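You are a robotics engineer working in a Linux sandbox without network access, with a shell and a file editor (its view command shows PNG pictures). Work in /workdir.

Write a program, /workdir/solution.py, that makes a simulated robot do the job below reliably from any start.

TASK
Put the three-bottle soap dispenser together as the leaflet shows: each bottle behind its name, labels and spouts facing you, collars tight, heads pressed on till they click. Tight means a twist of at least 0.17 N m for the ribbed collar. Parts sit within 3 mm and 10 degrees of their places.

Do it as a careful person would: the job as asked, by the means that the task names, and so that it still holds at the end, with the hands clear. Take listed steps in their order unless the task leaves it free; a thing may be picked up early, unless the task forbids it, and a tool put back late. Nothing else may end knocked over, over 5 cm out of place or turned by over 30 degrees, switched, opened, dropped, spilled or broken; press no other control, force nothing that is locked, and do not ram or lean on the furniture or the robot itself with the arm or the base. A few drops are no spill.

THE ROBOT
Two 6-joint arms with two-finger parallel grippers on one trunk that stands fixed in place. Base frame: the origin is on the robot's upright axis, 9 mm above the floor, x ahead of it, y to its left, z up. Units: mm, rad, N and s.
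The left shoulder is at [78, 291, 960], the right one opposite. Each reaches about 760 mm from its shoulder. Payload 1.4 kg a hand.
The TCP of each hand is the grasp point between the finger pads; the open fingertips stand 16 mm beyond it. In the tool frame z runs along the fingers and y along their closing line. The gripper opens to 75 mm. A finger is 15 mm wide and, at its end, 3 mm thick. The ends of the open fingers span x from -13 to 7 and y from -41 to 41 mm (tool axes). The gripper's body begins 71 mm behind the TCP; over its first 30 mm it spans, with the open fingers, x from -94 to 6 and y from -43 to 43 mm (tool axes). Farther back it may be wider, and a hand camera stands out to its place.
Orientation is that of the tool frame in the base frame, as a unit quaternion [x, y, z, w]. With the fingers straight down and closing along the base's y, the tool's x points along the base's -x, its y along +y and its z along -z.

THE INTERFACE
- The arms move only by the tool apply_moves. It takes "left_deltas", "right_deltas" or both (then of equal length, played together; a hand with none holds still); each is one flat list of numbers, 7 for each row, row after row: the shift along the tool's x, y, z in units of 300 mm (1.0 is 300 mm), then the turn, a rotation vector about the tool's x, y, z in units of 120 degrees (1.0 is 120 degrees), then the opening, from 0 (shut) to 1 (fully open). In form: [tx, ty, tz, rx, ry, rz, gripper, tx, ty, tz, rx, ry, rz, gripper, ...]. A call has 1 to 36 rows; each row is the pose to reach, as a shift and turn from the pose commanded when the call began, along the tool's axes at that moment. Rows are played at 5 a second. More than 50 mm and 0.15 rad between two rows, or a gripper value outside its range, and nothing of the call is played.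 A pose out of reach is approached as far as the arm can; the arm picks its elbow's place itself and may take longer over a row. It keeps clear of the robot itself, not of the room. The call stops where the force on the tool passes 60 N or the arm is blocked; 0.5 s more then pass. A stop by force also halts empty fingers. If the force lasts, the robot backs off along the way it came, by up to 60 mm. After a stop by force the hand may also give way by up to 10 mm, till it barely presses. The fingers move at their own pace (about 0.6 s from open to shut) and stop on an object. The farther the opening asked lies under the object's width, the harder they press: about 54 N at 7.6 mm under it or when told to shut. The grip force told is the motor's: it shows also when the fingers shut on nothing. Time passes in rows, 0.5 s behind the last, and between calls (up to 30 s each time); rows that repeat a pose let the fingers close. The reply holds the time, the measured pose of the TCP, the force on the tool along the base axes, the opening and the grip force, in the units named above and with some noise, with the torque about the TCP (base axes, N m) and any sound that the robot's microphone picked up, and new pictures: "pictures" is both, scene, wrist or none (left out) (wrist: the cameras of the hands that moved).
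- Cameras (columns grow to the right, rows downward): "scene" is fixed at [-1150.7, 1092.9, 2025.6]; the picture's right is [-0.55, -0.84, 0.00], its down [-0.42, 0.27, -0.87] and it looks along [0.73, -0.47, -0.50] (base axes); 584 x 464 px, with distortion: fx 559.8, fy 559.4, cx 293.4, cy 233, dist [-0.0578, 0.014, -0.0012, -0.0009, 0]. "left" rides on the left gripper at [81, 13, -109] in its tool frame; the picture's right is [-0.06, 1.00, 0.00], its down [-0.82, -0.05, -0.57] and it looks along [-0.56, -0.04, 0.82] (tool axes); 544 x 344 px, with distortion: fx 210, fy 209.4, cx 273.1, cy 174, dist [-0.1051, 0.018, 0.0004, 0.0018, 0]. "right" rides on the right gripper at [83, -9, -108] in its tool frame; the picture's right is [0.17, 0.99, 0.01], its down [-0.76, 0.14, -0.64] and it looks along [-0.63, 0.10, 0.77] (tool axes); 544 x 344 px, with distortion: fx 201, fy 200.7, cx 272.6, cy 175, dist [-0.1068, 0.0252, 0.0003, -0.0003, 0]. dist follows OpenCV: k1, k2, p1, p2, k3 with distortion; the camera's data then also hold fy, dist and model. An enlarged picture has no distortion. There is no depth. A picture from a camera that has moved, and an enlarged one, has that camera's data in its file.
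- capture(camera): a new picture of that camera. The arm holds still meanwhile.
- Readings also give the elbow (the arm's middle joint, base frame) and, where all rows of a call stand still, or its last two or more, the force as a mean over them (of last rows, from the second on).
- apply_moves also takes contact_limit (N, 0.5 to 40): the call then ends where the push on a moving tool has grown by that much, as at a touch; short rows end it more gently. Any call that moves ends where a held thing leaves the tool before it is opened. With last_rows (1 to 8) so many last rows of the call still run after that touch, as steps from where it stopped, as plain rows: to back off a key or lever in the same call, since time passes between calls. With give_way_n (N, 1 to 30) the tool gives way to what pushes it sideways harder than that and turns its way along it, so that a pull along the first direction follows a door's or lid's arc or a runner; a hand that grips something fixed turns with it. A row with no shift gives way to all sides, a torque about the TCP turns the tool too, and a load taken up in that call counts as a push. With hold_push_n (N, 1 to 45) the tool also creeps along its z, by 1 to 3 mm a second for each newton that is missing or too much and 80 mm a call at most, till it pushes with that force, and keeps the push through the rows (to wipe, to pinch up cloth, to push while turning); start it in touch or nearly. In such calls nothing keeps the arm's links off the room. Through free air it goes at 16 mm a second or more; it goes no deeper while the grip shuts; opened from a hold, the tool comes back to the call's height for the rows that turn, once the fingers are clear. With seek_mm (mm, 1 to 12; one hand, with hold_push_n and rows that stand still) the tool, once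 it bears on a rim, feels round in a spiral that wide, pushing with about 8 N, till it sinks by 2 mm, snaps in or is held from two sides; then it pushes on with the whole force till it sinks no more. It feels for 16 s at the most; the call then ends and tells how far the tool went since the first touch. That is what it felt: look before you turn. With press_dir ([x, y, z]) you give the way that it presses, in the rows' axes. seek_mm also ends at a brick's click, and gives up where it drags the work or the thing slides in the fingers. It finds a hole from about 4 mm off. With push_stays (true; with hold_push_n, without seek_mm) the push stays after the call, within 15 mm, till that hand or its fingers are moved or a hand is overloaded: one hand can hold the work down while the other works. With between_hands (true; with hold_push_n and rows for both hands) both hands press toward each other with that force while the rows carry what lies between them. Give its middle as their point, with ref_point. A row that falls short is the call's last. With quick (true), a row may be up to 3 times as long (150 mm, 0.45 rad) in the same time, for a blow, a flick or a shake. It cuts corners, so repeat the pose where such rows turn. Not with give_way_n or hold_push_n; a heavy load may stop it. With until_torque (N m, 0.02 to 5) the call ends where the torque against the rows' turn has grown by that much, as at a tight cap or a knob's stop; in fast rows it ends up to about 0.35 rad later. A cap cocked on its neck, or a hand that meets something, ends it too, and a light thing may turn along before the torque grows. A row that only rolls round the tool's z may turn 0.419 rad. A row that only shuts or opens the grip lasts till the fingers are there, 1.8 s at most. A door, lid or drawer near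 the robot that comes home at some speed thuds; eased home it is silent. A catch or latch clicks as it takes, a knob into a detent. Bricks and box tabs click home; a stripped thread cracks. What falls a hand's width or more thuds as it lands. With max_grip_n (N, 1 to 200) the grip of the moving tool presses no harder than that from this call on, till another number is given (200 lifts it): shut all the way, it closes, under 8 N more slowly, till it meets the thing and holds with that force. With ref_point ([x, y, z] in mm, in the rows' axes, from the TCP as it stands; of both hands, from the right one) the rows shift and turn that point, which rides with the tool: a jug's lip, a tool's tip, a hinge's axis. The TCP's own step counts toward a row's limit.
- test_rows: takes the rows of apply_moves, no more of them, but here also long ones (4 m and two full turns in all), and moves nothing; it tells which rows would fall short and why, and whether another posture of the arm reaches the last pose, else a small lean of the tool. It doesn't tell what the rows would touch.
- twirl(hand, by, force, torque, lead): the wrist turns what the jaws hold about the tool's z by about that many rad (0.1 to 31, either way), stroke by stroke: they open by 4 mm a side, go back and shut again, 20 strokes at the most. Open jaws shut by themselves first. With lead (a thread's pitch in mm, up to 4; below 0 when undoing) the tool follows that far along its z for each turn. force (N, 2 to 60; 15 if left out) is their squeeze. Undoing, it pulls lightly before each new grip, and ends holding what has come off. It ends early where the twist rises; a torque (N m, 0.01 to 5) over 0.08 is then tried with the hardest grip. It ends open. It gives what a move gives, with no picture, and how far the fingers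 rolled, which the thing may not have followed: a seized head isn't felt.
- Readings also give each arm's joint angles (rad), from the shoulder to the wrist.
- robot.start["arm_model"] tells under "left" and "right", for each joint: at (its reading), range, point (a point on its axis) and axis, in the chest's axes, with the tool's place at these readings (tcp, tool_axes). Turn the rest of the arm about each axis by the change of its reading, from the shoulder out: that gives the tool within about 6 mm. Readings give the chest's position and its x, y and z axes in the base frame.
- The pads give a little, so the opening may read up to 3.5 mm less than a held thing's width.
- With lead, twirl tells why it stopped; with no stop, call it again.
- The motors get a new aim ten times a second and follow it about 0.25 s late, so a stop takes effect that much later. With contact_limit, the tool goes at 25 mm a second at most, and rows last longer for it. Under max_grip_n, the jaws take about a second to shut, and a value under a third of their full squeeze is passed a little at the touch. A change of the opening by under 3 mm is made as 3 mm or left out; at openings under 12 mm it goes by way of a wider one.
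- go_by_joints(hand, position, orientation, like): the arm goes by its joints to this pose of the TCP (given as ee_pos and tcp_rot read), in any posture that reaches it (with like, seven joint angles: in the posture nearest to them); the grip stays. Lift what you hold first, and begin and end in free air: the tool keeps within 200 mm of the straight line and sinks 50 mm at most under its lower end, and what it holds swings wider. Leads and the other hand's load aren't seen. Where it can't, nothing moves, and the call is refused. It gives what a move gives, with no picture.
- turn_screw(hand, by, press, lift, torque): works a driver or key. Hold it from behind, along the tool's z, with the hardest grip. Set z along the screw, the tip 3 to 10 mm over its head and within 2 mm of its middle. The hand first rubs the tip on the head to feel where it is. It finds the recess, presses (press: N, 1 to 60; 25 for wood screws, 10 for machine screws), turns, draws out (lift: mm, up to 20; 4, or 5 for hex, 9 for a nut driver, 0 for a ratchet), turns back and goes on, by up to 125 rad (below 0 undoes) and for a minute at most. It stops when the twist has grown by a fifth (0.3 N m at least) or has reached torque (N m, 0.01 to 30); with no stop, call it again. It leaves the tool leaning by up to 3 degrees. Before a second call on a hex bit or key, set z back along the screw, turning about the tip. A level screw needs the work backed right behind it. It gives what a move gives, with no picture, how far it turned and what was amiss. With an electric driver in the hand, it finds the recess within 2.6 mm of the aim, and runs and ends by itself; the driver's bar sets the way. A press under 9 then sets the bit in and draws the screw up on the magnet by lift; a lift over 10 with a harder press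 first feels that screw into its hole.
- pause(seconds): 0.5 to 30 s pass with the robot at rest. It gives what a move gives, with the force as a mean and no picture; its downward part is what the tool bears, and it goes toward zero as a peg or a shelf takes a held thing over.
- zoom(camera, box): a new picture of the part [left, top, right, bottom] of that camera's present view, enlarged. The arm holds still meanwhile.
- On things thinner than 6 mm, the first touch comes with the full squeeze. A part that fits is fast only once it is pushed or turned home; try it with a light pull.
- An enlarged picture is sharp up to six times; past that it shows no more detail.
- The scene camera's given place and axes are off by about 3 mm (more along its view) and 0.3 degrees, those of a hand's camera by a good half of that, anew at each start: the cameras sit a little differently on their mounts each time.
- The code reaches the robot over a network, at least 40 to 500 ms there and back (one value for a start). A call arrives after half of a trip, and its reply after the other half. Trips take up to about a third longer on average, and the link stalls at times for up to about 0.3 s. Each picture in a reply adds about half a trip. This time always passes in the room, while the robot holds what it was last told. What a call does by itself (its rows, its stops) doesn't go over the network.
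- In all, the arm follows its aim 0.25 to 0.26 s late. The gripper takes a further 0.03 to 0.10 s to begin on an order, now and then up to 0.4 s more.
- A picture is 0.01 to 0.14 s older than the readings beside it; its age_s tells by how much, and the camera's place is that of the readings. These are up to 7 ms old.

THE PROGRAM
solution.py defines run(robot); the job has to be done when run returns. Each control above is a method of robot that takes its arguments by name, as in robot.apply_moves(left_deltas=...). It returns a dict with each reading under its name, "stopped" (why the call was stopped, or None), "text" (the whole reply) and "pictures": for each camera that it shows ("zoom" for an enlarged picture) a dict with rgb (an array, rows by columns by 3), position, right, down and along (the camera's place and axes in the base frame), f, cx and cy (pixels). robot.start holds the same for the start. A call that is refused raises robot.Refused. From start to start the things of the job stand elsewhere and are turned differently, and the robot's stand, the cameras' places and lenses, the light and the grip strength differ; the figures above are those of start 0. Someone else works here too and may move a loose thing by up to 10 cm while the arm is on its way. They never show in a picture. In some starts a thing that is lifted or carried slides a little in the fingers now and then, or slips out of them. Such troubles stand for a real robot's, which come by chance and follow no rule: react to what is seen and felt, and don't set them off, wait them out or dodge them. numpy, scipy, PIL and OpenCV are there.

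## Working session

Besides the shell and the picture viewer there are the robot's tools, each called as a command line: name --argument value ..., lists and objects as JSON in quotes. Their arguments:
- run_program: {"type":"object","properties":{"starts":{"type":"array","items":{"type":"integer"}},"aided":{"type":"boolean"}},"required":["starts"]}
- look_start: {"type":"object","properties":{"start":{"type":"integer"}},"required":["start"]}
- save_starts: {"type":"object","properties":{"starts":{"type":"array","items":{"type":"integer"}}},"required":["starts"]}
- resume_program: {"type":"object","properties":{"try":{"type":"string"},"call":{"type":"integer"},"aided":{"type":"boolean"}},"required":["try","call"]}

Start 0 reads:
time_s: 0.0
left_ee_pos: [300.1, 149.2, 969.9]
left_tcp_rot: [0.002, 1.0, 0.001, 0.005]
left_ft_force: [0.2, -0.6, -0.6]
left_ft_torque: [0.03, -0.01, 0.02]
left_gripper_width: 75.0
left_finger_force: 0.2
left_joint angles: [0.492, 0.182, 0.0, 1.665, 1.286, 1.578, 0.489]
left_elbow: [120.1, 267.9, 1220.0]
right_ee_pos: [283.6, -436.2, 1021.6]
right_tcp_rot: [0.003, 1.0, -0.009, 0.0]
right_ft_force: [0.2, 0.3, -0.2]
right_ft_torque: [0.01, -0.01, -0.05]
right_gripper_width: 75.0
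right_finger_force: 0.0
right_joint angles: [-0.463, 0.11, 0.0, 1.543, 1.478, 1.587, -0.459]
right_elbow: [103.9, -322.1, 1221.9]
chest position: [0.0, 0.1, 959.9]
chest axes: [[1.0, 0.0, 0.0], [0.0, 1.0, 0.0], [0.0, 0.0, 1.0]]
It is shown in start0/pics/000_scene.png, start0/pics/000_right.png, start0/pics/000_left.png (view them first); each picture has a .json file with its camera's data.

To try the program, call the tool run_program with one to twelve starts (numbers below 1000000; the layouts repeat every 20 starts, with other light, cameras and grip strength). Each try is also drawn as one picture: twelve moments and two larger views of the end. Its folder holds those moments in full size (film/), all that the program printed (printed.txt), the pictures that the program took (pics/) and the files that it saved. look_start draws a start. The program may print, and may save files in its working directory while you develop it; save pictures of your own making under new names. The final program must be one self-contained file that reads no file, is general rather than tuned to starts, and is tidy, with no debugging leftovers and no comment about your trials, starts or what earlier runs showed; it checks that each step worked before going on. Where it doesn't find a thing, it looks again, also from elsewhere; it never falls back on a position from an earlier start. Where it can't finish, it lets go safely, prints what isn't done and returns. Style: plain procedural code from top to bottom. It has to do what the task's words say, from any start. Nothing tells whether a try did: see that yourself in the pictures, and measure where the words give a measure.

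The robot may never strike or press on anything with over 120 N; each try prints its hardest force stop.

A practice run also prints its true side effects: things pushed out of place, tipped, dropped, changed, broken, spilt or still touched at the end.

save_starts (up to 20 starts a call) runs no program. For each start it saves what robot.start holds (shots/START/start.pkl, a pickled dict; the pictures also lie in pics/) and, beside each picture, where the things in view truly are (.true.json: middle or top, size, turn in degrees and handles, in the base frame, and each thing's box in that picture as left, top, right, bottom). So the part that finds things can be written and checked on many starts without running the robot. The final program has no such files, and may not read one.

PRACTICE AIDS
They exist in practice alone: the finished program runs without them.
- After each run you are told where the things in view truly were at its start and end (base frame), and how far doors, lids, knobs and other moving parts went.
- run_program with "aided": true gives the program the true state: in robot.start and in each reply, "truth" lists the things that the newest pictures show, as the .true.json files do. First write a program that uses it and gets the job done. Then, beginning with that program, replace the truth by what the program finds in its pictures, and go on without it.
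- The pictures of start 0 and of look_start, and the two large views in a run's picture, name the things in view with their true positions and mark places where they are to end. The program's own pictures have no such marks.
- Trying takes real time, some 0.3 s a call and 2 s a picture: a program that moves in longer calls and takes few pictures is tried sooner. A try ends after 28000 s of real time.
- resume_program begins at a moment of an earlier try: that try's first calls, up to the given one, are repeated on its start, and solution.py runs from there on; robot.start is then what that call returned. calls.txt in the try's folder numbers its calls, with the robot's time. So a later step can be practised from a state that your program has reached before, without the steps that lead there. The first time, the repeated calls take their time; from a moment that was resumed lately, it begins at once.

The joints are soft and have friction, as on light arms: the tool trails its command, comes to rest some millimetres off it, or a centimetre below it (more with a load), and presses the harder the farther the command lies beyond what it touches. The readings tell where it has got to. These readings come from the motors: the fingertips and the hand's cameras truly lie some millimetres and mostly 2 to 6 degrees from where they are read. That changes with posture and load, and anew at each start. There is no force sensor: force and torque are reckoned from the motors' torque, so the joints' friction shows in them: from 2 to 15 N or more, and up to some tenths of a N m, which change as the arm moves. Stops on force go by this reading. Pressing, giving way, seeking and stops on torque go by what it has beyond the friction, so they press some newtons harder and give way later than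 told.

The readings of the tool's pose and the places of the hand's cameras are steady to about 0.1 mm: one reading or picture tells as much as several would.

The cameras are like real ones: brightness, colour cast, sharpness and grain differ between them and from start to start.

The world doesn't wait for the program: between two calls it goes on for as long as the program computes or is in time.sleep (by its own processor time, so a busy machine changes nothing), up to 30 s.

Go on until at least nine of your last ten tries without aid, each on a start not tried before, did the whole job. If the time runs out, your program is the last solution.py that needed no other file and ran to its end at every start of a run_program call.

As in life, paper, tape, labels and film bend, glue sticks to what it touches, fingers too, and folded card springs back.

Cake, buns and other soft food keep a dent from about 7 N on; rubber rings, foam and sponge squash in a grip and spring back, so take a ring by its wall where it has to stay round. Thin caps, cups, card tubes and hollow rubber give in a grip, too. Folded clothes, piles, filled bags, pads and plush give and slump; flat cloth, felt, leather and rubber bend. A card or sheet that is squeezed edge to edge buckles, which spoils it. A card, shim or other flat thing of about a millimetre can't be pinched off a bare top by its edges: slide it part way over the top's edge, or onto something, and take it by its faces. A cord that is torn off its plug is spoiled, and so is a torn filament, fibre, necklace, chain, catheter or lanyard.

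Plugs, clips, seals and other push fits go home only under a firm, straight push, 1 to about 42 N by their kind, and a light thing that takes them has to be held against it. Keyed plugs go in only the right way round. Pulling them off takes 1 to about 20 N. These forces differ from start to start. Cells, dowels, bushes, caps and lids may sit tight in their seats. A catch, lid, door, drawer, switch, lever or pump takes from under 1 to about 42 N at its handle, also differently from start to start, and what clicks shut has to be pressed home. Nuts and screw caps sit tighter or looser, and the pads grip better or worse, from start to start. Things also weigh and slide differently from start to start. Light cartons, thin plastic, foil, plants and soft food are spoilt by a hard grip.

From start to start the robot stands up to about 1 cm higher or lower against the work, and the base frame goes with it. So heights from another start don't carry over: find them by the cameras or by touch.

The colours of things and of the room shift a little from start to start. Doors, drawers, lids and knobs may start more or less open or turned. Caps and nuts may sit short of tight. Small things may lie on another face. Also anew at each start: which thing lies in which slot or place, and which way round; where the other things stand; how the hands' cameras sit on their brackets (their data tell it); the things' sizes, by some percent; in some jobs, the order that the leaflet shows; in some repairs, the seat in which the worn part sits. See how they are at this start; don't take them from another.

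```bash
cd /workdir; ls -laR . | head -50; cat start0/pics/*.json; nproc; free -g
```

```text
.:
total 16
drwxr-xr-x  4 agent agent 4096 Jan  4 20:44 .
drwxr-xr-x 22 root  root  4096 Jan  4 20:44 ..
drwxr-xr-x  2 agent agent 4096 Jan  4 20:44 pics
drwxr-xr-x  3 agent agent 4096 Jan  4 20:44 start0

./pics:
total 8
drwxr-xr-x 2 agent agent 4096 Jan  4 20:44 .
drwxr-xr-x 4 agent agent 4096 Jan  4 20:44 ..

./start0:
total 12
drwxr-xr-x 3 agent agent 4096 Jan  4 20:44 .
drwxr-xr-x 4 agent agent 4096 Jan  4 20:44 ..
drwxr-xr-x 2 agent agent 4096 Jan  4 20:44 pics

./start0/pics:
total 1020
drwxr-xr-x 2 agent agent   4096 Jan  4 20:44 .
drwxr-xr-x 3 agent agent   4096 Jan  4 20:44 ..
-rw-r--r-- 1 agent agent    274 Jan  1  1970 000_left.json
-rw-r--r-- 1 agent agent 294836 Jan  1  1970 000_left.png
-rw-r--r-- 1 agent agent    276 Jan  1  1970 000_right.json
-rw-r--r-- 1 agent agent 274910 Jan  1  1970 000_right.png
-rw-r--r-- 1 agent agent    279 Jan  1  1970 000_scene.json
-rw-r--r-- 1 agent agent 447032 Jan  1  1970 000_scene.png
{"position": [218.4, 161.8, 1079.2], "right": [0.0686, 0.9977, -0.0012], "down": [0.818, -0.0555, 0.5725], "along": [0.5711, -0.0403, -0.8199], "f": 210.0, "cx": 273.1, "cy": 174.0, "fy": 209.4, "dist": [-0.1051, 0.018, 0.0004, 0.0018, 0], "model": "radial", "age_s": 0.077}{"position": [200.6, -441.9, 1130.0], "right": [-0.1635, 0.9861, -0.032], "down": [0.7582, 0.1464, 0.6355], "along": [0.6313, 0.0796, -0.7715], "f": 201.0, "cx": 272.6, "cy": 175.0, "fy": 200.7, "dist": [-0.1068, 0.0252, 0.0003, -0.0003, 0], "model": "radial", "age_s": 0.083}{"position": [-1150.7, 1092.9, 2025.6], "right": [-0.5475, -0.8368, 0.0], "down": [-0.4178, 0.2733, -0.8664], "along": [0.7251, -0.4743, -0.4993], "f": 559.8, "cx": 293.4, "cy": 233.0, "fy": 559.4, "dist": [-0.0578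, 0.014, -0.0012, -0.0009, 0], "model": "radial", "age_s": 0.093}2
               total        used        free      shared  buff/cache   available
Mem:               3           0           3           0           0           3
Swap:              0           0           0
```

View /workdir/start0/pics/000_scene.png

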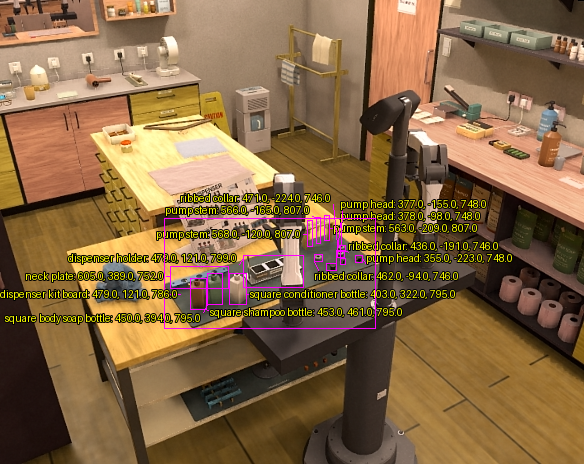

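View /workdir/start0/pics/000_right.png

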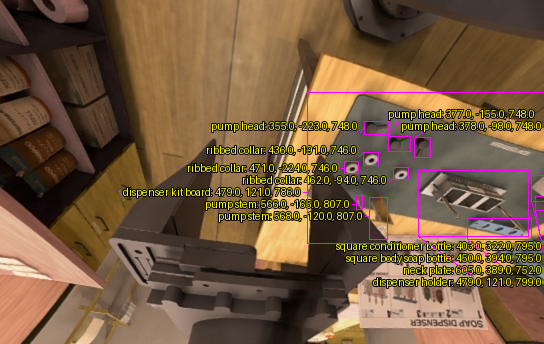

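View /workdir/start0/pics/000_left.png

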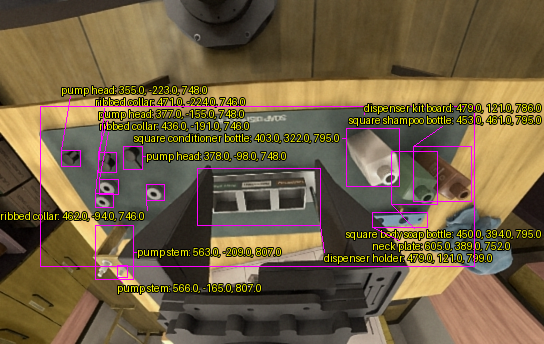

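save_starts --starts '[0,1,2,3,4,5,6,7,8,9,10,11,12,13,14,15,16,17,18,19]'

```text
shots/0: start.pkl, pics/000_scene.true.json, pics/000_right.true.json, pics/000_left.true.json
shots/1: start.pkl, pics/000_scene.true.json, pics/000_right.true.json, pics/000_left.true.json
shots/2: start.pkl, pics/000_scene.true.json, pics/000_right.true.json, pics/000_left.true.json
shots/3: start.pkl, pics/000_scene.true.json, pics/000_right.true.json, pics/000_left.true.json
shots/4: start.pkl, pics/000_scene.true.json, pics/000_right.true.json, pics/000_left.true.json
shots/5: start.pkl, pics/000_scene.true.json, pics/000_right.true.json, pics/000_left.true.json
shots/6: start.pkl, pics/000_scene.true.json, pics/000_right.true.json, pics/000_left.true.json
shots/7: start.pkl, pics/000_scene.true.json, pics/000_right.true.json, pics/000_left.true.json
shots/8: start.pkl, pics/000_scene.true.json, pics/000_right.true.json, pics/000_left.true.json
shots/9: start.pkl, pics/000_scene.true.json, pics/000_right.true.json, pics/000_left.true.json
shots/10: start.pkl, pics/000_scene.true.json, pics/000_right.true.json, pics/000_left.true.json
shots/11: start.pkl, pics/000_scene.true.json, pics/000_right.true.json, pics/000_left.true.json
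shots/12: start.pkl, pics/000_scene.true.json, pics/000_right.true.json, pics/000_left.true.json
shots/13: start.pkl, pics/000_scene.true.json, pics/000_right.true.json, pics/000_left.true.json
shots/14: start.pkl, pics/000_scene.true.json, pics/000_right.true.json, pics/000_left.true.json
shots/15: start.pkl, pics/000_scene.true.json, pics/000_right.true.json, pics/000_left.true.json
shots/16: start.pkl, pics/000_scene.true.json, pics/000_right.true.json, pics/000_left.true.json
shots/17: start.pkl, pics/000_scene.true.json, pics/000_right.true.json, pics/000_left.true.json
shots/18: start.pkl, pics/000_scene.true.json, pics/000_right.true.json, pics/000_left.true.json
shots/19: start.pkl, pics/000_scene.true.json, pics/000_right.true.json, pics/000_left.true.json
```

```bash
cd /workdir; cat shots/0/pics/000_scene.true.json; echo; python3 -c "
import pickle
d=pickle.load(open('shots/0/start.pkl','rb'))
for k,v in d.items():
    if k=='pictures':
        for c,p in v.items(): print(c,{a:(b if a!='rgb' else b.shape) for a,b in p.items()})
    else: print(k,repr(v))
"; python3 -V; pip list 2>/dev/null
```

```text
{"time_s": 0.0, "things": [{"name": "square shampoo bottle", "centre": [453.0, 461.0, 795.0], "size": [47.0, 47.0, 114.0], "yaw": -34.0, "tilt": 0, "foot_top_z": [738.0, 852.0], "box": [190, 278, 206, 309]}, {"name": "pump stem", "centre": [568.0, -120.0, 807.0], "size": [21.0, 21.0, 129.0], "yaw": 73.0, "tilt": 0, "foot_top_z": [743.0, 872.0], "box": [307, 220, 312, 246]}, {"name": "square conditioner bottle", "centre": [403.0, 322.0, 795.0], "size": [47.0, 47.0, 114.0], "yaw": 21.0, "tilt": 0, "foot_top_z": [738.0, 852.0], "box": [229, 273, 246, 304]}, {"name": "pump stem", "centre": [566.0, -165.0, 807.0], "size": [21.0, 21.0, 129.0], "yaw": -64.0, "tilt": 0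, "foot_top_z": [743.0, 872.0], "box": [316, 217, 320, 243]}, {"name": "square body soap bottle", "centre": [450.0, 394.0, 795.0], "size": [47.0, 47.0, 114.0], "yaw": 165.0, "tilt": 0, "foot_top_z": [738.0, 852.0], "box": [207, 273, 222, 304]}, {"name": "pump stem", "centre": [563.0, -209.0, 807.0], "size": [21.0, 21.0, 129.0], "yaw": -93.0, "tilt": 0, "foot_top_z": [743.0, 872.0], "box": [324, 215, 329, 240]}, {"name": "neck plate", "centre": [605.0, 389.0, 752.0], "size": [233.0, 37.0, 6.0], "yaw": 84.0, "tilt": 0, "foot_top_z": [750.0, 755.0], "box": [170, 266, 228, 288]}, {"name": "ribbed collar", "centre": [462.0, -94.0, 746.0], "size": [32.0, 32.0, 15.0], "yaw": 135.0, "tilt": 0, "foot_top_z": [738.0, 753.0], "box": [314, 254, 322, 261]}, {"name": "pump head", "centre": [378.0, -98.0, 748.0], "size": [24.0, 44.0, 20.0], "yaw": 104.0, "tilt": 0, "foot_top_z": [738.0, 758.0], "box": [326, 263, 336, 270]}, {"name": "ribbed collar", "centre": [436.0, -191.0, 746.0], "size": [32.0, 32.0, 15.0], "yaw": 60.0, "tilt": 0, "foot_top_z": [738.0, 753.0], "box": [336, 250, 344, 257]}, {"name": "pump head", "centre": [377.0, -155.0, 748.0], "size": [24.0, 44.0, 20.0], "yaw": -132.0, "tilt": 0, "foot_top_z": [738.0, 758.0], "box": [340, 258, 345, 264]}, {"name": "ribbed collar", "centre": [471.0, -224.0, 746.0], "size": [32.0, 32.0, 15.0], "yaw": 38.0, "tilt": 0, "foot_top_z": [738.0, 753.0], "box": [337, 245, 345, 251]}, {"name": "pump head", "centre": [355.0, -223.0, 748.0], "size": [24.0, 44.0, 20.0], "yaw": -155.0, "tilt": 0, "foot_top_z": [738.0, 758.0], "box": [355, 255, 362, 262]}, {"name": "dispenser holder", "centre": [479.0, 121.0, 799.0], "size": [233.0, 79.0, 122.0], "yaw": -93.0, "tilt": 0, "foot_top_z": [738.0, 860.0], "box": [243, 255, 303, 287]}, {"name": "dispenser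 kit board", "centre": [479.0, 121.0, 786.0], "size": [822.0, 308.0, 110.0], "yaw": -93.0, "tilt": 0, "foot_top_z": [731.0, 841.0], "box": [164, 218, 375, 328]}]}
stopped None
text 'time_s: 0.0\nleft_ee_pos: [300.1, 149.2, 969.9]\nleft_tcp_rot: [0.002, 1.0, 0.001, 0.005]\nleft_ft_force: [0.2, -0.6, -0.6]\nleft_ft_torque: [0.03, -0.01, 0.02]\nleft_gripper_width: 75.0\nleft_finger_force: 0.2\nleft_joint angles: [0.492, 0.182, 0.0, 1.665, 1.286, 1.578, 0.489]\nleft_elbow: [120.1, 267.9, 1220.0]\nright_ee_pos: [283.6, -436.2, 1021.6]\nright_tcp_rot: [0.003, 1.0, -0.009, 0.0]\nright_ft_force: [0.2, 0.3, -0.2]\nright_ft_torque: [0.01, -0.01, -0.05]\nright_gripper_width: 75.0\nright_finger_force: 0.0\nright_joint angles: [-0.463, 0.11, 0.0, 1.543, 1.478, 1.587, -0.459]\nright_elbow: [103.9, -322.1, 1221.9]\nchest position: [0.0, 0.1, 959.9]\nchest axes: [[1.0, 0.0, 0.0], [0.0, 1.0, 0.0], [0.0, 0.0, 1.0]]'
time_s 0.0
left_ee_pos [300.1, 149.2, 969.9]
left_tcp_rot [0.002, 1.0, 0.001, 0.005]
left_ft_force [0.2, -0.6, -0.6]
left_ft_torque [0.03, -0.01, 0.02]
left_gripper_width 75.0
left_finger_force 0.2
left_joint angles [0.492, 0.182, 0.0, 1.665, 1.286, 1.578, 0.489]
left_elbow [120.1, 267.9, 1220.0]
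right_ee_pos [283.6, -436.2, 1021.6]
right_tcp_rot [0.003, 1.0, -0.009, 0.0]
right_ft_force [0.2, 0.3, -0.2]
right_ft_torque [0.01, -0.01, -0.05]
right_gripper_width 75.0
right_finger_force 0.0
right_joint angles [-0.463, 0.11, 0.0, 1.543, 1.478, 1.587, -0.459]
right_elbow [103.9, -322.1, 1221.9]
chest position [0.0, 0.1, 959.9]
chest axes [[1.0, 0.0, 0.0], [0.0, 1.0, 0.0], [0.0, 0.0, 1.0]]
scene {'position': array([-1150.7,  1092.9,  2025.6]), 'right': array([-0.5475, -0.8368,  0.    ]), 'down': array([-0.4178,  0.2733, -0.8664]), 'along': array([ 0.7251, -0.4743, -0.4993]), 'f': 559.8, 'cx': 293.4, 'cy': 233.0, 'fy': 559.4, 'dist': array([-0.0578,  0.014 , -0.0012, -0.0009,  0.    ]), 'model': 'radial', 'age_s': 0.093, 'rgb': (464, 584, 3)}
right {'position': array([ 200.6, -441.9, 1130. ]), 'right': array([-0.1635,  0.9861, -0.032 ]), 'down': array([0.7582, 0.1464, 0.6355]), 'along': array([ 0.6313,  0.0796, -0.7715]), 'f': 201.0, 'cx': 272.6, 'cy': 175.0, 'fy': 200.7, 'dist': array([-0.1068,  0.0252,  0.0003, -0.0003,  0.    ]), 'model': 'radial', 'age_s': 0.083, 'rgb': (344, 544, 3)}
left {'position': array([ 218.4,  161.8, 1079.2]), 'right': array([ 0.0686,  0.9977, -0.0012]), 'down': array([ 0.818 , -0.0555,  0.5725]), 'along': array([ 0.5711, -0.0403, -0.8199]), 'f': 210.0, 'cx': 273.1, 'cy': 174.0, 'fy': 209.4, 'dist': array([-0.1051,  0.018 ,  0.0004,  0.0018,  0.    ]), 'model': 'radial', 'age_s': 0.077, 'rgb': (344, 544, 3)}
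arm_model {'left': {'at': [0.49201, 0.18151, 0.0, 1.66522, 1.28666, 1.57813, 0.48887], 'range': [[-2.58309, 3.01942], [-1.53589, 2.05949], [0.0, 0.0], [0.03491, 3.05433], [-1.53589, 1.53589], [0.03491, 3.10669], [-2.05949, 2.05949]], 'point': [[60.0, 300.0, -40.9], [77.6, 290.5, 0.0], [77.6, 290.5, 0.0], [119.6, 268.0, 259.7], [341.8, 148.9, 250.6], [377.2, 130.0, 177.0], [342.7, 148.8, 141.3]], 'axis': [[0.0, 0.0, -1.0], [0.4724, 0.8814, 0.0], [0.0, 0.0, 0.0], [0.4724, 0.8814, 0.0], [0.4724, 0.8814, 0.0], [0.8814, -0.4723, 0.0082], [-0.0106, -0.0026, 0.9999]], 'slides': [False, False, False, False, False, False, False], 'tcp': [300.1, 149.2, 9.9], 'tool_axes': [[-0.9999, 0.0031, -0.0106], [0.0031, 1.0, 0.0026], [0.0106, 0.0026, -0.9999]]}, 'right': {'at': [-0.46321, 0.11048, 0.0, 1.54357, 1.47917, 1.58668, -0.4585], 'range': [[-2.58309, 3.01942], [-1.53589, 2.05949], [0.0, 0.0], [0.03491, 3.05433], [-1.53589, 1.53589], [0.03491, 3.10669], [-2.05949, 2.05949]], 'point': [[60.0, -300.0, -40.9], [77.9, -308.9, 0.0], [77.9, -308.9, 0.0], [103.9, -321.9, 262.4], [326.8, -433.2, 301.8], [362.7, -451.2, 228.1], [327.4, -434.2, 192.5]], 'axis': [[0.0, 0.0, 1.0], [0.4468, 0.8946, 0.0], [0.0, 0.0, 0.0], [0.4468, 0.8946, 0.0], [0.4468, 0.8946, 0.0], [-0.8946, 0.4468, -0.0084], [0.0004, -0.018, -0.9998]], 'slides': [False, False, False, False, False, False, False], 'tcp': [283.4, -436.3, 61.5], 'tool_axes': [[-1.0, 0.0047, -0.0005], [0.0047, 0.9998, -0.018], [0.0004, -0.018, -0.9998]]}}
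Python 3.13.15
```

look_start --start 1

```text
time_s: 0.0
left_ee_pos: [286.9, 428.7, 984.6]
left_tcp_rot: [-0.002, 1.0, 0.008, -0.001]
left_ft_force: [-0.3, 0.3, -0.9]
left_ft_torque: [0.01, -0.01, 0.0]
left_gripper_width: 74.9
left_finger_force: 0.0
left_joint angles: [-0.435, 0.101, 0.0, 1.702, 1.333, 1.587, -0.433]
left_elbow: [102.1, 319.9, 1223.0]
right_ee_pos: [234.6, -493.9, 985.6]
right_tcp_rot: [0.001, 1.0, -0.009, -0.001]
right_ft_force: [0.0, 0.0, -0.3]
right_ft_torque: [-0.01, 0.01, -0.01]
right_gripper_width: 74.9
right_finger_force: 0.2
right_joint angles: [-0.719, 0.066, 0.0, 1.735, 1.33, 1.585, -0.717]
right_elbow: [87.9, -324.9, 1222.9]
chest position: [0.2, -0.0, 960.2]
chest axes: [[1.0, 0.0004, 0.0], [-0.0004, 1.0, 0.0], [0.0, 0.0, 1.0]]
pictures: runs/002_start1/pics/000_scene.png, runs/002_start1/pics/000_right.png, runs/002_start1/pics/000_left.png
```

```bash
cd /workdir; python3 -c "
import json,cv2,scipy,numpy
print(cv2.__version__,scipy.__version__,numpy.__version__)
import pickle
for s in range(20):
    T={}
    for c in ['scene','left','right']:
        for t in json.load(open(f'shots/{s}/pics/000_{c}.true.json'))['things']:
            T[(t['name'],tuple(t['centre']))]=t
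    d=pickle.load(open(f'shots/{s}/start.pkl','rb'))
    print('START',s,len(T),d['left_ee_pos'],d['right_ee_pos'],d['pictures']['scene']['position'])
    if s<4:
      for k in sorted(T):
        t=T[k]; print('  ',t['name'],t['centre'],t['size'],t['yaw'],t['tilt'],t['foot_top_z'],[x for x in t if x not in('name','centre','size','yaw','tilt','foot_top_z','box')])
    else:
      for k in sorted(T):
        t=T[k]
        if t['name'] in ('dispenser holder','neck plate') or t['tilt']: print('  ',t['name'],t['centre'],t['size'],t['yaw'],t['tilt'],t['foot_top_z'])
"; which gcc g++ cc; python3 -c "import torch" ; python3 -c "import matplotlib"; python3 -c "import sklearn"; python3 -c "import mujoco"
```

```text
4.12.0 1.16.1 2.3.5
START 0 15 [300.1, 149.2, 969.9] [283.6, -436.2, 1021.6] [-1150.7  1092.9  2025.6]
   dispenser holder [479.0, 121.0, 799.0] [233.0, 79.0, 122.0] -93.0 0 [738.0, 860.0] []
   dispenser kit board [479.0, 121.0, 786.0] [822.0, 308.0, 110.0] -93.0 0 [731.0, 841.0] []
   neck plate [605.0, 389.0, 752.0] [233.0, 37.0, 6.0] 84.0 0 [750.0, 755.0] []
   pump head [355.0, -223.0, 748.0] [24.0, 44.0, 20.0] -155.0 0 [738.0, 758.0] []
   pump head [377.0, -155.0, 748.0] [24.0, 44.0, 20.0] -132.0 0 [738.0, 758.0] []
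   pump head [378.0, -98.0, 748.0] [24.0, 44.0, 20.0] 104.0 0 [738.0, 758.0] []
   pump stem [563.0, -209.0, 807.0] [21.0, 21.0, 129.0] -93.0 0 [743.0, 872.0] []
   pump stem [566.0, -165.0, 807.0] [21.0, 21.0, 129.0] -64.0 0 [743.0, 872.0] []
   pump stem [568.0, -120.0, 807.0] [21.0, 21.0, 129.0] 73.0 0 [743.0, 872.0] []
   ribbed collar [436.0, -191.0, 746.0] [32.0, 32.0, 15.0] 60.0 0 [738.0, 753.0] []
   ribbed collar [462.0, -94.0, 746.0] [32.0, 32.0, 15.0] 135.0 0 [738.0, 753.0] []
   ribbed collar [471.0, -224.0, 746.0] [32.0, 32.0, 15.0] 38.0 0 [738.0, 753.0] []
   square body soap bottle [450.0, 394.0, 795.0] [47.0, 47.0, 114.0] 165.0 0 [738.0, 852.0] []
   square conditioner bottle [403.0, 322.0, 795.0] [47.0, 47.0, 114.0] 21.0 0 [738.0, 852.0] []
   square shampoo bottle [453.0, 461.0, 795.0] [47.0, 47.0, 114.0] -34.0 0 [738.0, 852.0] []
START 1 13 [286.9, 428.7, 984.6] [234.6, -493.9, 985.6] [ 341.2  544.8 1679.2]
   neck plate [637.0, 222.0, 768.0] [236.0, 38.0, 6.0] -78.0 0 [766.0, 771.0] []
   pump head [353.0, -373.0, 764.0] [25.0, 44.0, 20.0] -95.0 0 [754.0, 774.0] []
   pump head [368.0, -235.0, 764.0] [25.0, 44.0, 20.0] 2.0 0 [754.0, 774.0] []
   pump head [369.0, -311.0, 764.0] [25.0, 44.0, 20.0] -8.0 0 [754.0, 774.0] []
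   pump stem [565.0, -374.0, 824.0] [21.0, 21.0, 130.0] -61.0 0 [759.0, 889.0] []
   pump stem [570.0, -329.0, 824.0] [21.0, 21.0, 130.0] 140.0 0 [759.0, 889.0] []
   pump stem [575.0, -284.0, 824.0] [21.0, 21.0, 130.0] 160.0 0 [759.0, 889.0] []
   ribbed collar [432.0, -407.0, 762.0] [32.0, 32.0, 15.0] 19.0 0 [754.0, 769.0] []
   ribbed collar [438.0, -308.0, 762.0] [32.0, 32.0, 15.0] -143.0 0 [754.0, 769.0] []
   ribbed collar [451.0, -264.0, 762.0] [32.0, 32.0, 15.0] 3.0 0 [754.0, 769.0] []
   square body soap bottle [448.0, 173.0, 812.0] [47.0, 47.0, 115.0] 87.0 0 [754.0, 869.0] []
   square conditioner bottle [457.0, 252.0, 812.0] [47.0, 47.0, 115.0] -13.0 0 [754.0, 869.0] []
   square shampoo bottle [470.0, 337.0, 812.0] [47.0, 47.0, 115.0] 96.0 0 [754.0, 869.0] []
START 2 15 [260.8, 86.2, 1006.4] [265.8, -464.5, 1008.2] [ 196.5  657.9 1638.3]
   dispenser holder [525.0, 66.0, 804.0] [247.0, 84.0, 129.0] -85.0 0 [740.0, 869.0] []
   dispenser kit board [525.0, 66.0, 791.0] [871.0, 327.0, 117.0] -85.0 0 [732.0, 849.0] []
   neck plate [608.0, 360.0, 755.0] [247.0, 40.0, 6.0] 103.0 0 [752.0, 758.0] []
   pump head [426.0, -248.0, 751.0] [26.0, 47.0, 21.0] -150.0 0 [740.0, 761.0] []
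   pump head [432.0, -174.0, 751.0] [26.0, 47.0, 21.0] -60.0 0 [740.0, 761.0] []
   pump head [473.0, -326.0, 751.0] [26.0, 47.0, 21.0] 128.0 0 [740.0, 761.0] []
   pump stem [657.0, -172.0, 813.0] [22.0, 22.0, 136.0] 58.0 0 [745.0, 881.0] []
   pump stem [661.0, -219.0, 813.0] [22.0, 22.0, 136.0] 104.0 0 [745.0, 881.0] []
   pump stem [666.0, -267.0, 813.0] [22.0, 22.0, 136.0] -42.0 0 [745.0, 881.0] []
   ribbed collar [533.0, -169.0, 748.0] [34.0, 34.0, 16.0] -73.0 0 [740.0, 756.0] []
   ribbed collar [542.0, -285.0, 748.0] [34.0, 34.0, 16.0] -73.0 0 [740.0, 756.0] []
   ribbed collar [558.0, -208.0, 748.0] [34.0, 34.0, 16.0] -32.0 0 [740.0, 756.0] []
   square body soap bottle [436.0, 442.0, 800.0] [49.0, 49.0, 121.0] 129.0 0 [740.0, 861.0] []
   square conditioner bottle [460.0, 263.0, 800.0] [49.0, 49.0, 121.0] 161.0 0 [740.0, 861.0] []
   square shampoo bottle [418.0, 348.0, 800.0] [49.0, 49.0, 121.0] -176.0 0 [740.0, 861.0] []
START 3 13 [267.6, 458.7, 981.6] [260.5, -470.7, 982.2] [ 382.   746.3 1559. ]
   neck plate [650.0, 334.0, 766.0] [235.0, 38.0, 6.0] -121.0 0 [763.0, 769.0] []
   pump head [408.0, -216.0, 762.0] [24.0, 44.0, 20.0] -85.0 0 [752.0, 772.0] []
   pump head [410.0, -127.0, 762.0] [24.0, 44.0, 20.0] -106.0 0 [752.0, 772.0] []
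   pump head [428.0, -266.0, 762.0] [24.0, 44.0, 20.0] 153.0 0 [752.0, 772.0] []
   pump stem [623.0, -267.0, 822.0] [21.0, 21.0, 129.0] -146.0 0 [757.0, 886.0] []
   pump stem [625.0, -222.0, 822.0] [21.0, 21.0, 129.0] -93.0 0 [757.0, 886.0] []
   pump stem [627.0, -177.0, 822.0] [21.0, 21.0, 129.0] 120.0 0 [757.0, 886.0] []
   ribbed collar [498.0, -136.0, 760.0] [32.0, 32.0, 15.0] -35.0 0 [752.0, 767.0] []
   ribbed collar [522.0, -237.0, 760.0] [32.0, 32.0, 15.0] -105.0 0 [752.0, 767.0] []
   ribbed collar [525.0, -283.0, 760.0] [32.0, 32.0, 15.0] 166.0 0 [752.0, 767.0] []
   square body soap bottle [498.0, 323.0, 809.0] [47.0, 47.0, 115.0] 30.0 0 [752.0, 867.0] []
   square conditioner bottle [481.0, 432.0, 809.0] [47.0, 47.0, 115.0] -102.0 0 [752.0, 867.0] []
   square shampoo bottle [477.0, 247.0, 809.0] [47.0, 47.0, 115.0] 8.0 0 [752.0, 867.0] []
START 4 15 [333.2, 214.3, 979.1] [275.8, -447.5, 977.2] [ -26.  -254.1 2157.7]
   dispenser holder [469.0, 80.0, 808.0] [235.0, 80.0, 122.0] -87.0 0 [747.0, 869.0]
   neck plate [563.0, 360.0, 761.0] [235.0, 38.0, 6.0] 82.0 0 [758.0, 764.0]
START 5 15 [280.3, 279.4, 1012.6] [312.2, -360.4, 978.1] [  69.3 -302.5 1775. ]
   dispenser holder [458.0, 296.0, 808.0] [242.0, 82.0, 126.0] -79.0 0 [745.0, 871.0]
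   neck plate [510.0, 588.0, 760.0] [242.0, 39.0, 6.0] 117.0 0 [757.0, 763.0]
   pump stem [610.0, -31.0, 816.0] [21.0, 21.0, 134.0] 70.0 6 [748.0, 884.0]
START 6 15 [309.6, 128.8, 988.6] [275.1, -446.3, 986.4] [ 127.4  811.3 1481.1]
   dispenser holder [509.0, 103.0, 816.0] [249.0, 85.0, 130.0] -77.0 0 [751.0, 881.0]
   neck plate [557.0, 407.0, 766.0] [249.0, 40.0, 6.0] -94.0 0 [763.0, 769.0]
START 7 15 [315.4, 230.0, 979.4] [296.7, -408.6, 978.8] [-331.6 -952.9 2112.5]
   dispenser holder [471.0, 165.0, 809.0] [238.0, 81.0, 124.0] -80.0 0 [748.0, 871.0]
   neck plate [528.0, 458.0, 762.0] [238.0, 38.0, 6.0] -68.0 0 [759.0, 765.0]
START 8 15 [293.7, 156.1, 1006.1] [266.1, -458.9, 1004.4] [ 464.4  994.1 1847. ]
   dispenser holder [532.0, 78.0, 806.0] [242.0, 82.0, 126.0] -96.0 0 [743.0, 869.0]
   neck plate [667.0, 346.0, 758.0] [242.0, 39.0, 6.0] 104.0 0 [755.0, 761.0]
START 9 15 [159.0, 536.6, 1015.9] [393.7, -303.2, 883.5] [ 359.1 -639.9 1997.9]
   dispenser holder [345.0, 379.0, 817.0] [244.0, 83.0, 127.0] -59.0 0 [754.0, 881.0]
   neck plate [296.0, 676.0, 769.0] [244.0, 39.0, 6.0] -78.0 0 [766.0, 772.0]
START 10 15 [252.2, 101.8, 1014.5] [264.5, -461.5, 1005.7] [ 122.5  121.9 1860.4]
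   dispenser holder [505.0, 88.0, 808.0] [237.0, 80.0, 123.0] -96.0 0 [746.0, 869.0]
   neck plate [645.0, 353.0, 760.0] [237.0, 38.0, 6.0] 91.0 0 [757.0, 763.0]
START 11 15 [306.7, 129.8, 1005.3] [307.9, -129.8, 1004.8] [ 277.9 -508.8 1656. ]
   dispenser holder [491.0, 53.0, 805.0] [241.0, 82.0, 125.0] -100.0 0 [743.0, 868.0]
   neck plate [651.0, 308.0, 757.0] [241.0, 39.0, 6.0] -105.0 0 [754.0, 760.0]
START 12 15 [299.5, 141.4, 972.5] [268.1, -460.3, 1008.1] [  66.5  287.3 2175.4]
   dispenser holder [474.0, 63.0, 802.0] [236.0, 80.0, 123.0] -91.0 0 [741.0, 864.0]
   neck plate [590.0, 333.0, 755.0] [236.0, 38.0, 6.0] 103.0 0 [752.0, 758.0]
START 13 15 [343.4, 323.8, 979.4] [298.5, -399.3, 977.2] [ 160.2 -354.4 1763.9]
   dispenser holder [485.0, 227.0, 807.0] [249.0, 85.0, 129.0] -81.0 0 [743.0, 872.0]
   neck plate [553.0, 525.0, 757.0] [249.0, 40.0, 6.0] 89.0 0 [754.0, 760.0]
START 14 15 [305.6, 134.0, 980.1] [251.0, -478.0, 977.8] [ 364.   713.6 1547.4]
   dispenser holder [518.0, 29.0, 809.0] [237.0, 81.0, 124.0] -87.0 0 [747.0, 870.0]
   neck plate [613.0, 305.0, 761.0] [237.0, 38.0, 6.0] 100.0 0 [758.0, 764.0]
START 15 15 [312.0, 117.0, 975.4] [295.2, -157.2, 974.2] [ 281.7 -585.9 1524. ]
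   dispenser holder [514.0, 73.0, 804.0] [234.0, 79.0, 122.0] -104.0 0 [743.0, 865.0]
   neck plate [678.0, 309.0, 757.0] [234.0, 37.0, 6.0] 66.0 0 [755.0, 760.0]
START 16 15 [321.8, 95.0, 970.7] [336.9, -203.5, 970.4] [-391.9 -953.6 2023.2]
   dispenser holder [508.0, 4.0, 800.0] [237.0, 80.0, 123.0] -91.0 0 [738.0, 862.0]
   neck plate [627.0, 276.0, 753.0] [237.0, 38.0, 6.0] 75.0 0 [750.0, 755.0]
START 17 15 [244.8, 308.9, 1003.4] [396.1, -303.4, 883.0] [ 435.9 -728.2 1904.3]
   dispenser holder [311.0, 425.0, 804.0] [248.0, 84.0, 129.0] -48.0 0 [740.0, 869.0]
   neck plate [204.0, 710.0, 755.0] [248.0, 40.0, 6.0] 132.0 0 [752.0, 758.0]
START 18 15 [286.5, 431.8, 1005.0] [320.6, -230.1, 1008.1] [ 337.5  956.7 1790.5]
   dispenser holder [483.0, 8.0, 809.0] [240.0, 82.0, 125.0] -97.0 0 [747.0, 872.0]
   neck plate [629.0, 271.0, 761.0] [240.0, 38.0, 6.0] -114.0 0 [759.0, 764.0]
START 19 15 [264.8, 60.6, 1022.3] [248.2, -477.0, 1019.3] [ 221.6  940.6 1864.2]
   dispenser holder [481.0, 39.0, 821.0] [248.0, 84.0, 129.0] -91.0 0 [756.0, 885.0]
   neck plate [603.0, 328.0, 771.0] [248.0, 40.0, 6.0] 87.0 0 [768.0, 774.0]which: no gcc in (/usr/local/sbin:/usr/local/bin:/usr/sbin:/usr/bin:/sbin:/bin)
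which: no g++ in (/usr/local/sbin:/usr/local/bin:/usr/sbin:/usr/bin:/sbin:/bin)
which: no cc in (/usr/local/sbin:/usr/local/bin:/usr/sbin:/usr/bin:/sbin:/bin)
Traceback (most recent call last):
  File "<string>", line 1, in <module>
    import torch
ModuleNotFoundError: No module named 'torch'
Traceback (most recent call last):
  File "<string>", line 1, in <module>
    import matplotlib
ModuleNotFoundError: No module named 'matplotlib'
Traceback (most recent call last):
  File "<string>", line 1, in <module>
    import sklearn
ModuleNotFoundError: No module named 'sklearn'
```

View /workdir/runs/002_start1/pics/000_scene.png

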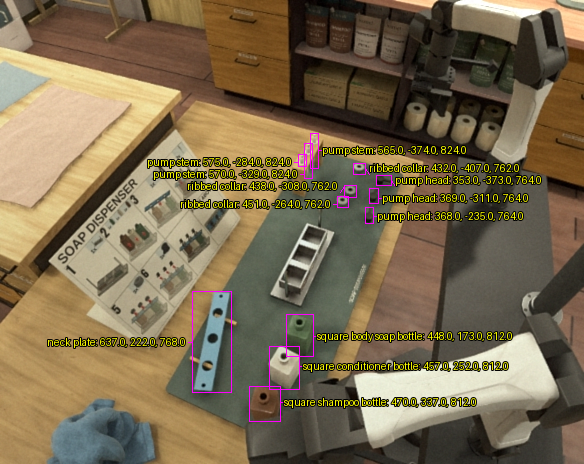

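```bash
cd /workdir; cat > solution.py <<'EOF'
import numpy as np
from PIL import Image
def run(robot):
    boxes={'leaf':[40,120,250,345],'leafA':[45,200,150,300],'leafB':[110,130,215,230],'leafC':[80,250,185,345],'leafD':[140,190,245,290],
           'holder':[250,215,350,310],'plate':[160,285,270,400],'bottles':[235,310,335,425],'stems':[275,125,355,195],'small':[325,155,405,230]}
    for k,b in boxes.items():
        r=robot.zoom(camera='scene',box=b)
        p=r['pictures']['zoom']
        print(k,{a:(v if a!='rgb' else v.shape) for a,v in p.items()})
        print(r['text'])
        Image.fromarray(p['rgb']).save(f'z_{k}.png')
    print(r.get('truth'))
    print(robot.start.get('truth'))
    print(dir(robot))
EOF
```

```text
(no output)
```

run_program --starts '[1]' --aided true

```text
start 1: the program ran to its end; ended at 3 s after 10 calls; force stops 0; side effects: none; picture: runs/003_start1/film.png
truly, at the start (base frame, mm): square shampoo bottle middle [470.0, 337.0, 812.0], turned 96.0 degrees; pump stem middle [575.0, -284.0, 824.0], turned 160.0 degrees; square conditioner bottle middle [457.0, 252.0, 812.0], turned -13.0 degrees; pump stem middle [570.0, -329.0, 824.0], turned 140.0 degrees; square body soap bottle middle [448.0, 173.0, 812.0], turned 87.0 degrees; pump stem middle [565.0, -374.0, 824.0], turned -61.0 degrees; neck plate middle [637.0, 222.0, 768.0], turned -78.0 degrees; ribbed collar middle [451.0, -264.0, 762.0], turned 3.0 degrees; pump head middle [368.0, -235.0, 764.0], turned 2.0 degrees; ribbed collar middle [438.0, -308.0, 762.0], turned -143.0 degrees; pump head middle [369.0, -311.0, 764.0], turned -8.0 degrees; ribbed collar middle [432.0, -407.0, 762.0], turned 19.0 degrees; pump head middle [353.0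, -373.0, 764.0], turned -95.0 degrees
truly, at the end (base frame, mm): square shampoo bottle middle [470.0, 337.0, 812.0], turned 96.0 degrees; pump stem middle [575.0, -284.0, 824.0], turned 160.0 degrees; square conditioner bottle middle [457.0, 252.0, 812.0], turned -13.0 degrees; pump stem middle [570.0, -329.0, 824.0], turned 140.0 degrees; square body soap bottle middle [448.0, 173.0, 812.0], turned 87.0 degrees; pump stem middle [565.0, -374.0, 824.0], turned -61.0 degrees; neck plate middle [637.0, 222.0, 768.0], turned -78.0 degrees; ribbed collar middle [451.0, -264.0, 762.0], turned 3.0 degrees; pump head middle [368.0, -235.0, 764.0], turned 2.0 degrees; ribbed collar middle [438.0, -308.0, 762.0], turned -143.0 degrees; pump head middle [369.0, -311.0, 764.0], turned -8.0 degrees; ribbed collar middle [432.0, -407.0, 762.0], turned 19.0 degrees; pump head middle [353.0, -373.0, 764.0], turned -95.0 degrees
]}, {'name': 'pump head', 'centre': [353.0, -373.0, 764.0], 'size': [25.0, 44.0, 20.0], 'yaw': -95.0, 'tilt': 0, 'foot_top_z': [754.0, 774.0]}]
[{'name': 'square shampoo bottle', 'centre': [470.0, 337.0, 812.0], 'size': [47.0, 47.0, 115.0], 'yaw': 96.0, 'tilt': 0, 'foot_top_z': [754.0, 869.0]}, {'name': 'pump stem', 'centre': [575.0, -284.0, 824.0], 'size': [21.0, 21.0, 130.0], 'yaw': 160.0, 'tilt': 0, 'foot_top_z': [759.0, 889.0]}, {'name': 'square conditioner bottle', 'centre': [457.0, 252.0, 812.0], 'size': [47.0, 47.0, 115.0], 'yaw': -13.0, 'tilt': 0, 'foot_top_z': [754.0, 869.0]}, {'name': 'pump stem', 'centre': [570.0, -329.0, 824.0], 'size': [21.0, 21.0, 130.0], 'yaw': 140.0, 'tilt': 0, 'foot_top_z': [759.0, 889.0]}, {'name': 'square body soap bottle', 'centre': [448.0, 173.0, 812.0], 'size': [47.0, 47.0, 115.0], 'yaw': 87.0, 'tilt': 0, 'foot_top_z':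 [754.0, 869.0]}, {'name': 'pump stem', 'centre': [565.0, -374.0, 824.0], 'size': [21.0, 21.0, 130.0], 'yaw': -61.0, 'tilt': 0, 'foot_top_z': [759.0, 889.0]}, {'name': 'neck plate', 'centre': [637.0, 222.0, 768.0], 'size': [236.0, 38.0, 6.0], 'yaw': -78.0, 'tilt': 0, 'foot_top_z': [766.0, 771.0]}, {'name': 'ribbed collar', 'centre': [451.0, -264.0, 762.0], 'size': [32.0, 32.0, 15.0], 'yaw': 3.0, 'tilt': 0, 'foot_top_z': [754.0, 769.0]}, {'name': 'pump head', 'centre': [368.0, -235.0, 764.0], 'size': [25.0, 44.0, 20.0], 'yaw': 2.0, 'tilt': 0, 'foot_top_z': [754.0, 774.0]}, {'name': 'ribbed collar', 'centre': [438.0, -308.0, 762.0], 'size': [32.0, 32.0, 15.0], 'yaw': -143.0, 'tilt': 0, 'foot_top_z': [754.0, 769.0]}, {'name': 'pump head', 'centre': [369.0, -311.0, 764.0], 'size': [25.0, 44.0, 20.0], 'yaw': -8.0, 'tilt': 0, 'foot_top_z': [754.0, 774.0]}, {'name': 'ribbed collar', 'centre': [432.0, -407.0, 762.0], 'size': [32.0, 32.0, 15.0], 'yaw': 19.0, 'tilt': 0, 'foot_top_z': [754.0, 769.0]}, {'name': 'pump head', 'centre': [353.0, -373.0, 764.0], 'size': [25.0, 44.0, 20.0], 'yaw': -95.0, 'tilt': 0, 'foot_top_z': [754.0, 774.0]}]
['Refused', '__class__', '__copy__', '__deepcopy__', '__delattr__', '__dict__', '__dir__', '__doc__', '__eq__', '__firstlineno__', '__format__', '__ge__', '__getattr__', '__getattribute__', '__getstate__', '__gt__', '__hash__', '__init__', '__init_subclass__', '__le__', '__lt__', '__module__', '__ne__', '__new__', '__reduce__', '__reduce_ex__', '__repr__', '__setattr__', '__sizeof__', '__static_attributes__', '__str__', '__subclasshook__', '__weakref__', '_answer', '_n', 'start']
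```

```bash
cd /workdir; ls -R runs/003_start1 | head -60; head -c 2500 runs/003_start1/printed.txt; cat runs/003_start1/calls.txt
```

```text
runs/003_start1:
calls.txt
film
film.png
pics
printed.txt
solution.py
z_bottles.png
z_holder.png
z_leaf.png
z_leafA.png
z_leafB.png
z_leafC.png
z_leafD.png
z_plate.png
z_small.png
z_stems.png

runs/003_start1/film:
00_0s.png
01_0s.png
02_0s.png
03_0s.png
04_0s.png
05_0s.png
06_3s.png
07_3s.png
08_3s.png
09_3s.png
10_3s.png
11_3s.png

runs/003_start1/pics:
000_left.json
000_left.png
000_right.json
000_right.png
000_scene.json
000_scene.png
001_zoom.json
001_zoom.png
002_zoom.json
002_zoom.png
003_zoom.json
003_zoom.png
004_zoom.json
004_zoom.png
005_zoom.json
005_zoom.png
006_zoom.json
006_zoom.png
007_zoom.json
007_zoom.png
008_zoom.json
008_zoom.png
009_zoom.json
009_zoom.png
010_zoom.json
010_zoom.png
leaf {'position': array([ 341.2,  544.8, 1679.2]), 'right': array([-0.9595, -0.2818,  0.    ]), 'down': array([-0.2256,  0.7681, -0.5992]), 'along': array([ 0.1689, -0.5749, -0.8006]), 'f': 859.2, 'cx': 605.0, 'cy': 238.4, 'age_s': 0.029, 'rgb': (462, 584, 3)}
1.98 times; it has an f, cx and cy of its own
leafA {'position': array([ 341.2,  544.8, 1679.2]), 'right': array([-0.9595, -0.2818,  0.    ]), 'down': array([-0.2256,  0.7681, -0.5992]), 'along': array([ 0.1689, -0.5749, -0.8006]), 'f': 1943.6, 'cx': 1212.7, 'cy': 166.9, 'age_s': 0.021, 'rgb': (462, 584, 3)}
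4.47 times; it has an f, cx and cy of its own
leafB {'position': array([ 341.2,  544.8, 1679.2]), 'right': array([-0.9595, -0.2818,  0.    ]), 'down': array([-0.2256,  0.7681, -0.5992]), 'along': array([ 0.1689, -0.5749, -0.8006]), 'f': 1965.3, 'cx': 915.4, 'cy': 490.6, 'age_s': 0.022, 'rgb': (462, 584, 3)}
4.52 times; it has an f, cx and cy of its own
leafC {'position': array([ 341.2,  544.8, 1679.2]), 'right': array([-0.9595, -0.2818,  0.    ]), 'down': array([-0.2256,  0.7681, -0.5992]), 'along': array([ 0.1689, -0.5749, -0.8006]), 'f': 2044.4, 'cx': 1088.6, 'cy': -65.0, 'age_s': 0.033, 'rgb': (462, 584, 3)}
4.70 times; it has an f, cx and cy of its own
leafD {'position': array([ 341.2,  544.8, 1679.2]), 'right': array([-0.9595, -0.2818,  0.    ]), 'down': array([-0.2256,  0.7681, -0.5992]), 'along': array([ 0.1689, -0.5749, -0.8006]), 'f': 1984.1, 'cx': 779.0, 'cy': 213.7, 'age_s': 0.035, 'rgb': (462, 584, 3)}
4.56 times; it has an f, cx and cy of its own
holder {'position': array([ 341.2,  544.8, 1679.2]), 'right': array([-0.9595, -0.2818,  0.    ]), 'down': array([-0.2256,  0.7681, -0.5992]), 'along': array([ 0.1689, -0.5749, -0.8006]), 'f': 2110.5, 'cx': 282.3, 'cy': 103.1, 'age_s': 0.026, 'rgb': (462, 584, 3)}
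4.86 times; it has an f, cx and cy of its own
plate {'position': array([ 341.2,  544.8, 1679.2]), 'right': array([-0.9595, -0.2818,  0.    ]), 'down': array([-0.2256,  0.7681, -0.5992]), 'along': array([ 0.1689, -0.5749, -0.8006]), 'f': 1690.6, 'cx': 621.5, 'cy': -189.4, 'age_s': 0.035, 'rgb': (462, 584, 3)}
3.89 times; it has an f, cx and cy of its own
bottles {'position': array([ 341.2,  544.8, 1679.2]), 'right': array([-0.9595, -0.2818,  0.    ]), 'down': array([-0.2256,  0.7681, -0.5992]), 'along': array([ 0.1689, -0.5749, -0.8006]), 'f': 1693.1, 'cx': 344.0, 'cy': -287.6, 'age_s': 0.023, 'rgb': (462, 584, 3)}
3.89 times; it has an f, cx and cy of its own
stems {'position': arra1 0.1 s zoom
2 0.4 s zoom
3 0.7 s zoom
4 1.0 s zoom
5 1.3 s zoom
6 1.6 s zoom
7 1.9 s zoom
8 2.2 s zoom
9 2.6 s zoom
10 2.9 s zoom
```

View /workdir/runs/003_start1/z_leaf.png

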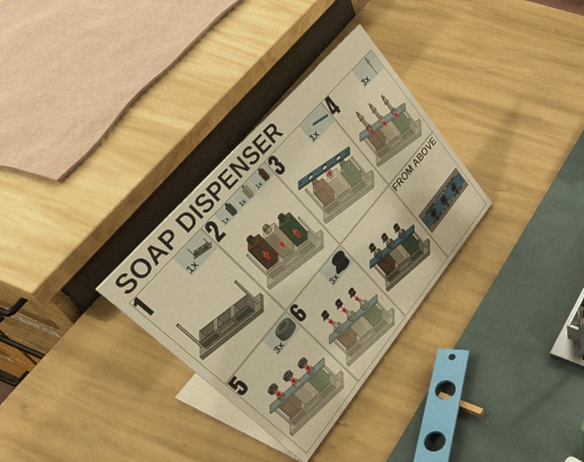

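```bash
cd /workdir; mkdir -p dev tmp; cat > dev/mont.py <<'EOF'
import sys
from PIL import Image, ImageDraw
def mont(files,out,cols=2,scale=1.0,label=True):
    ims=[Image.open(f).convert('RGB') if isinstance(f,str) else Image.fromarray(f) for f in files]
    ims=[i.resize((int(i.width*scale),int(i.height*scale)),Image.LANCZOS) for i in ims]
    w=max(i.width for i in ims);h=max(i.height for i in ims)
    rows=(len(ims)+cols-1)//cols
    M=Image.new('RGB',(w*cols,h*rows))
    for k,i in enumerate(ims):
        if label and isinstance(files[k],str):
            ImageDraw.Draw(i).text((2,2),'/'.join(files[k].split('/')[-3:]).replace('/pics',''),fill=(255,255,0))
        M.paste(i,((k%cols)*w,(k//cols)*h))
    M.save(out)
if __name__=='__main__':
    mont(sys.argv[4:],sys.argv[1],int(sys.argv[2]),float(sys.argv[3]))
EOF
R=runs/003_start1; python3 dev/mont.py tmp/a.png 2 1 $R/z_leaf[A-D].png; python3 dev/mont.py tmp/b.png 3 1 $R/z_holder.png $R/z_plate.png $R/z_bottles.png $R/z_stems.png $R/z_small.png
```

```text
(no output)
```

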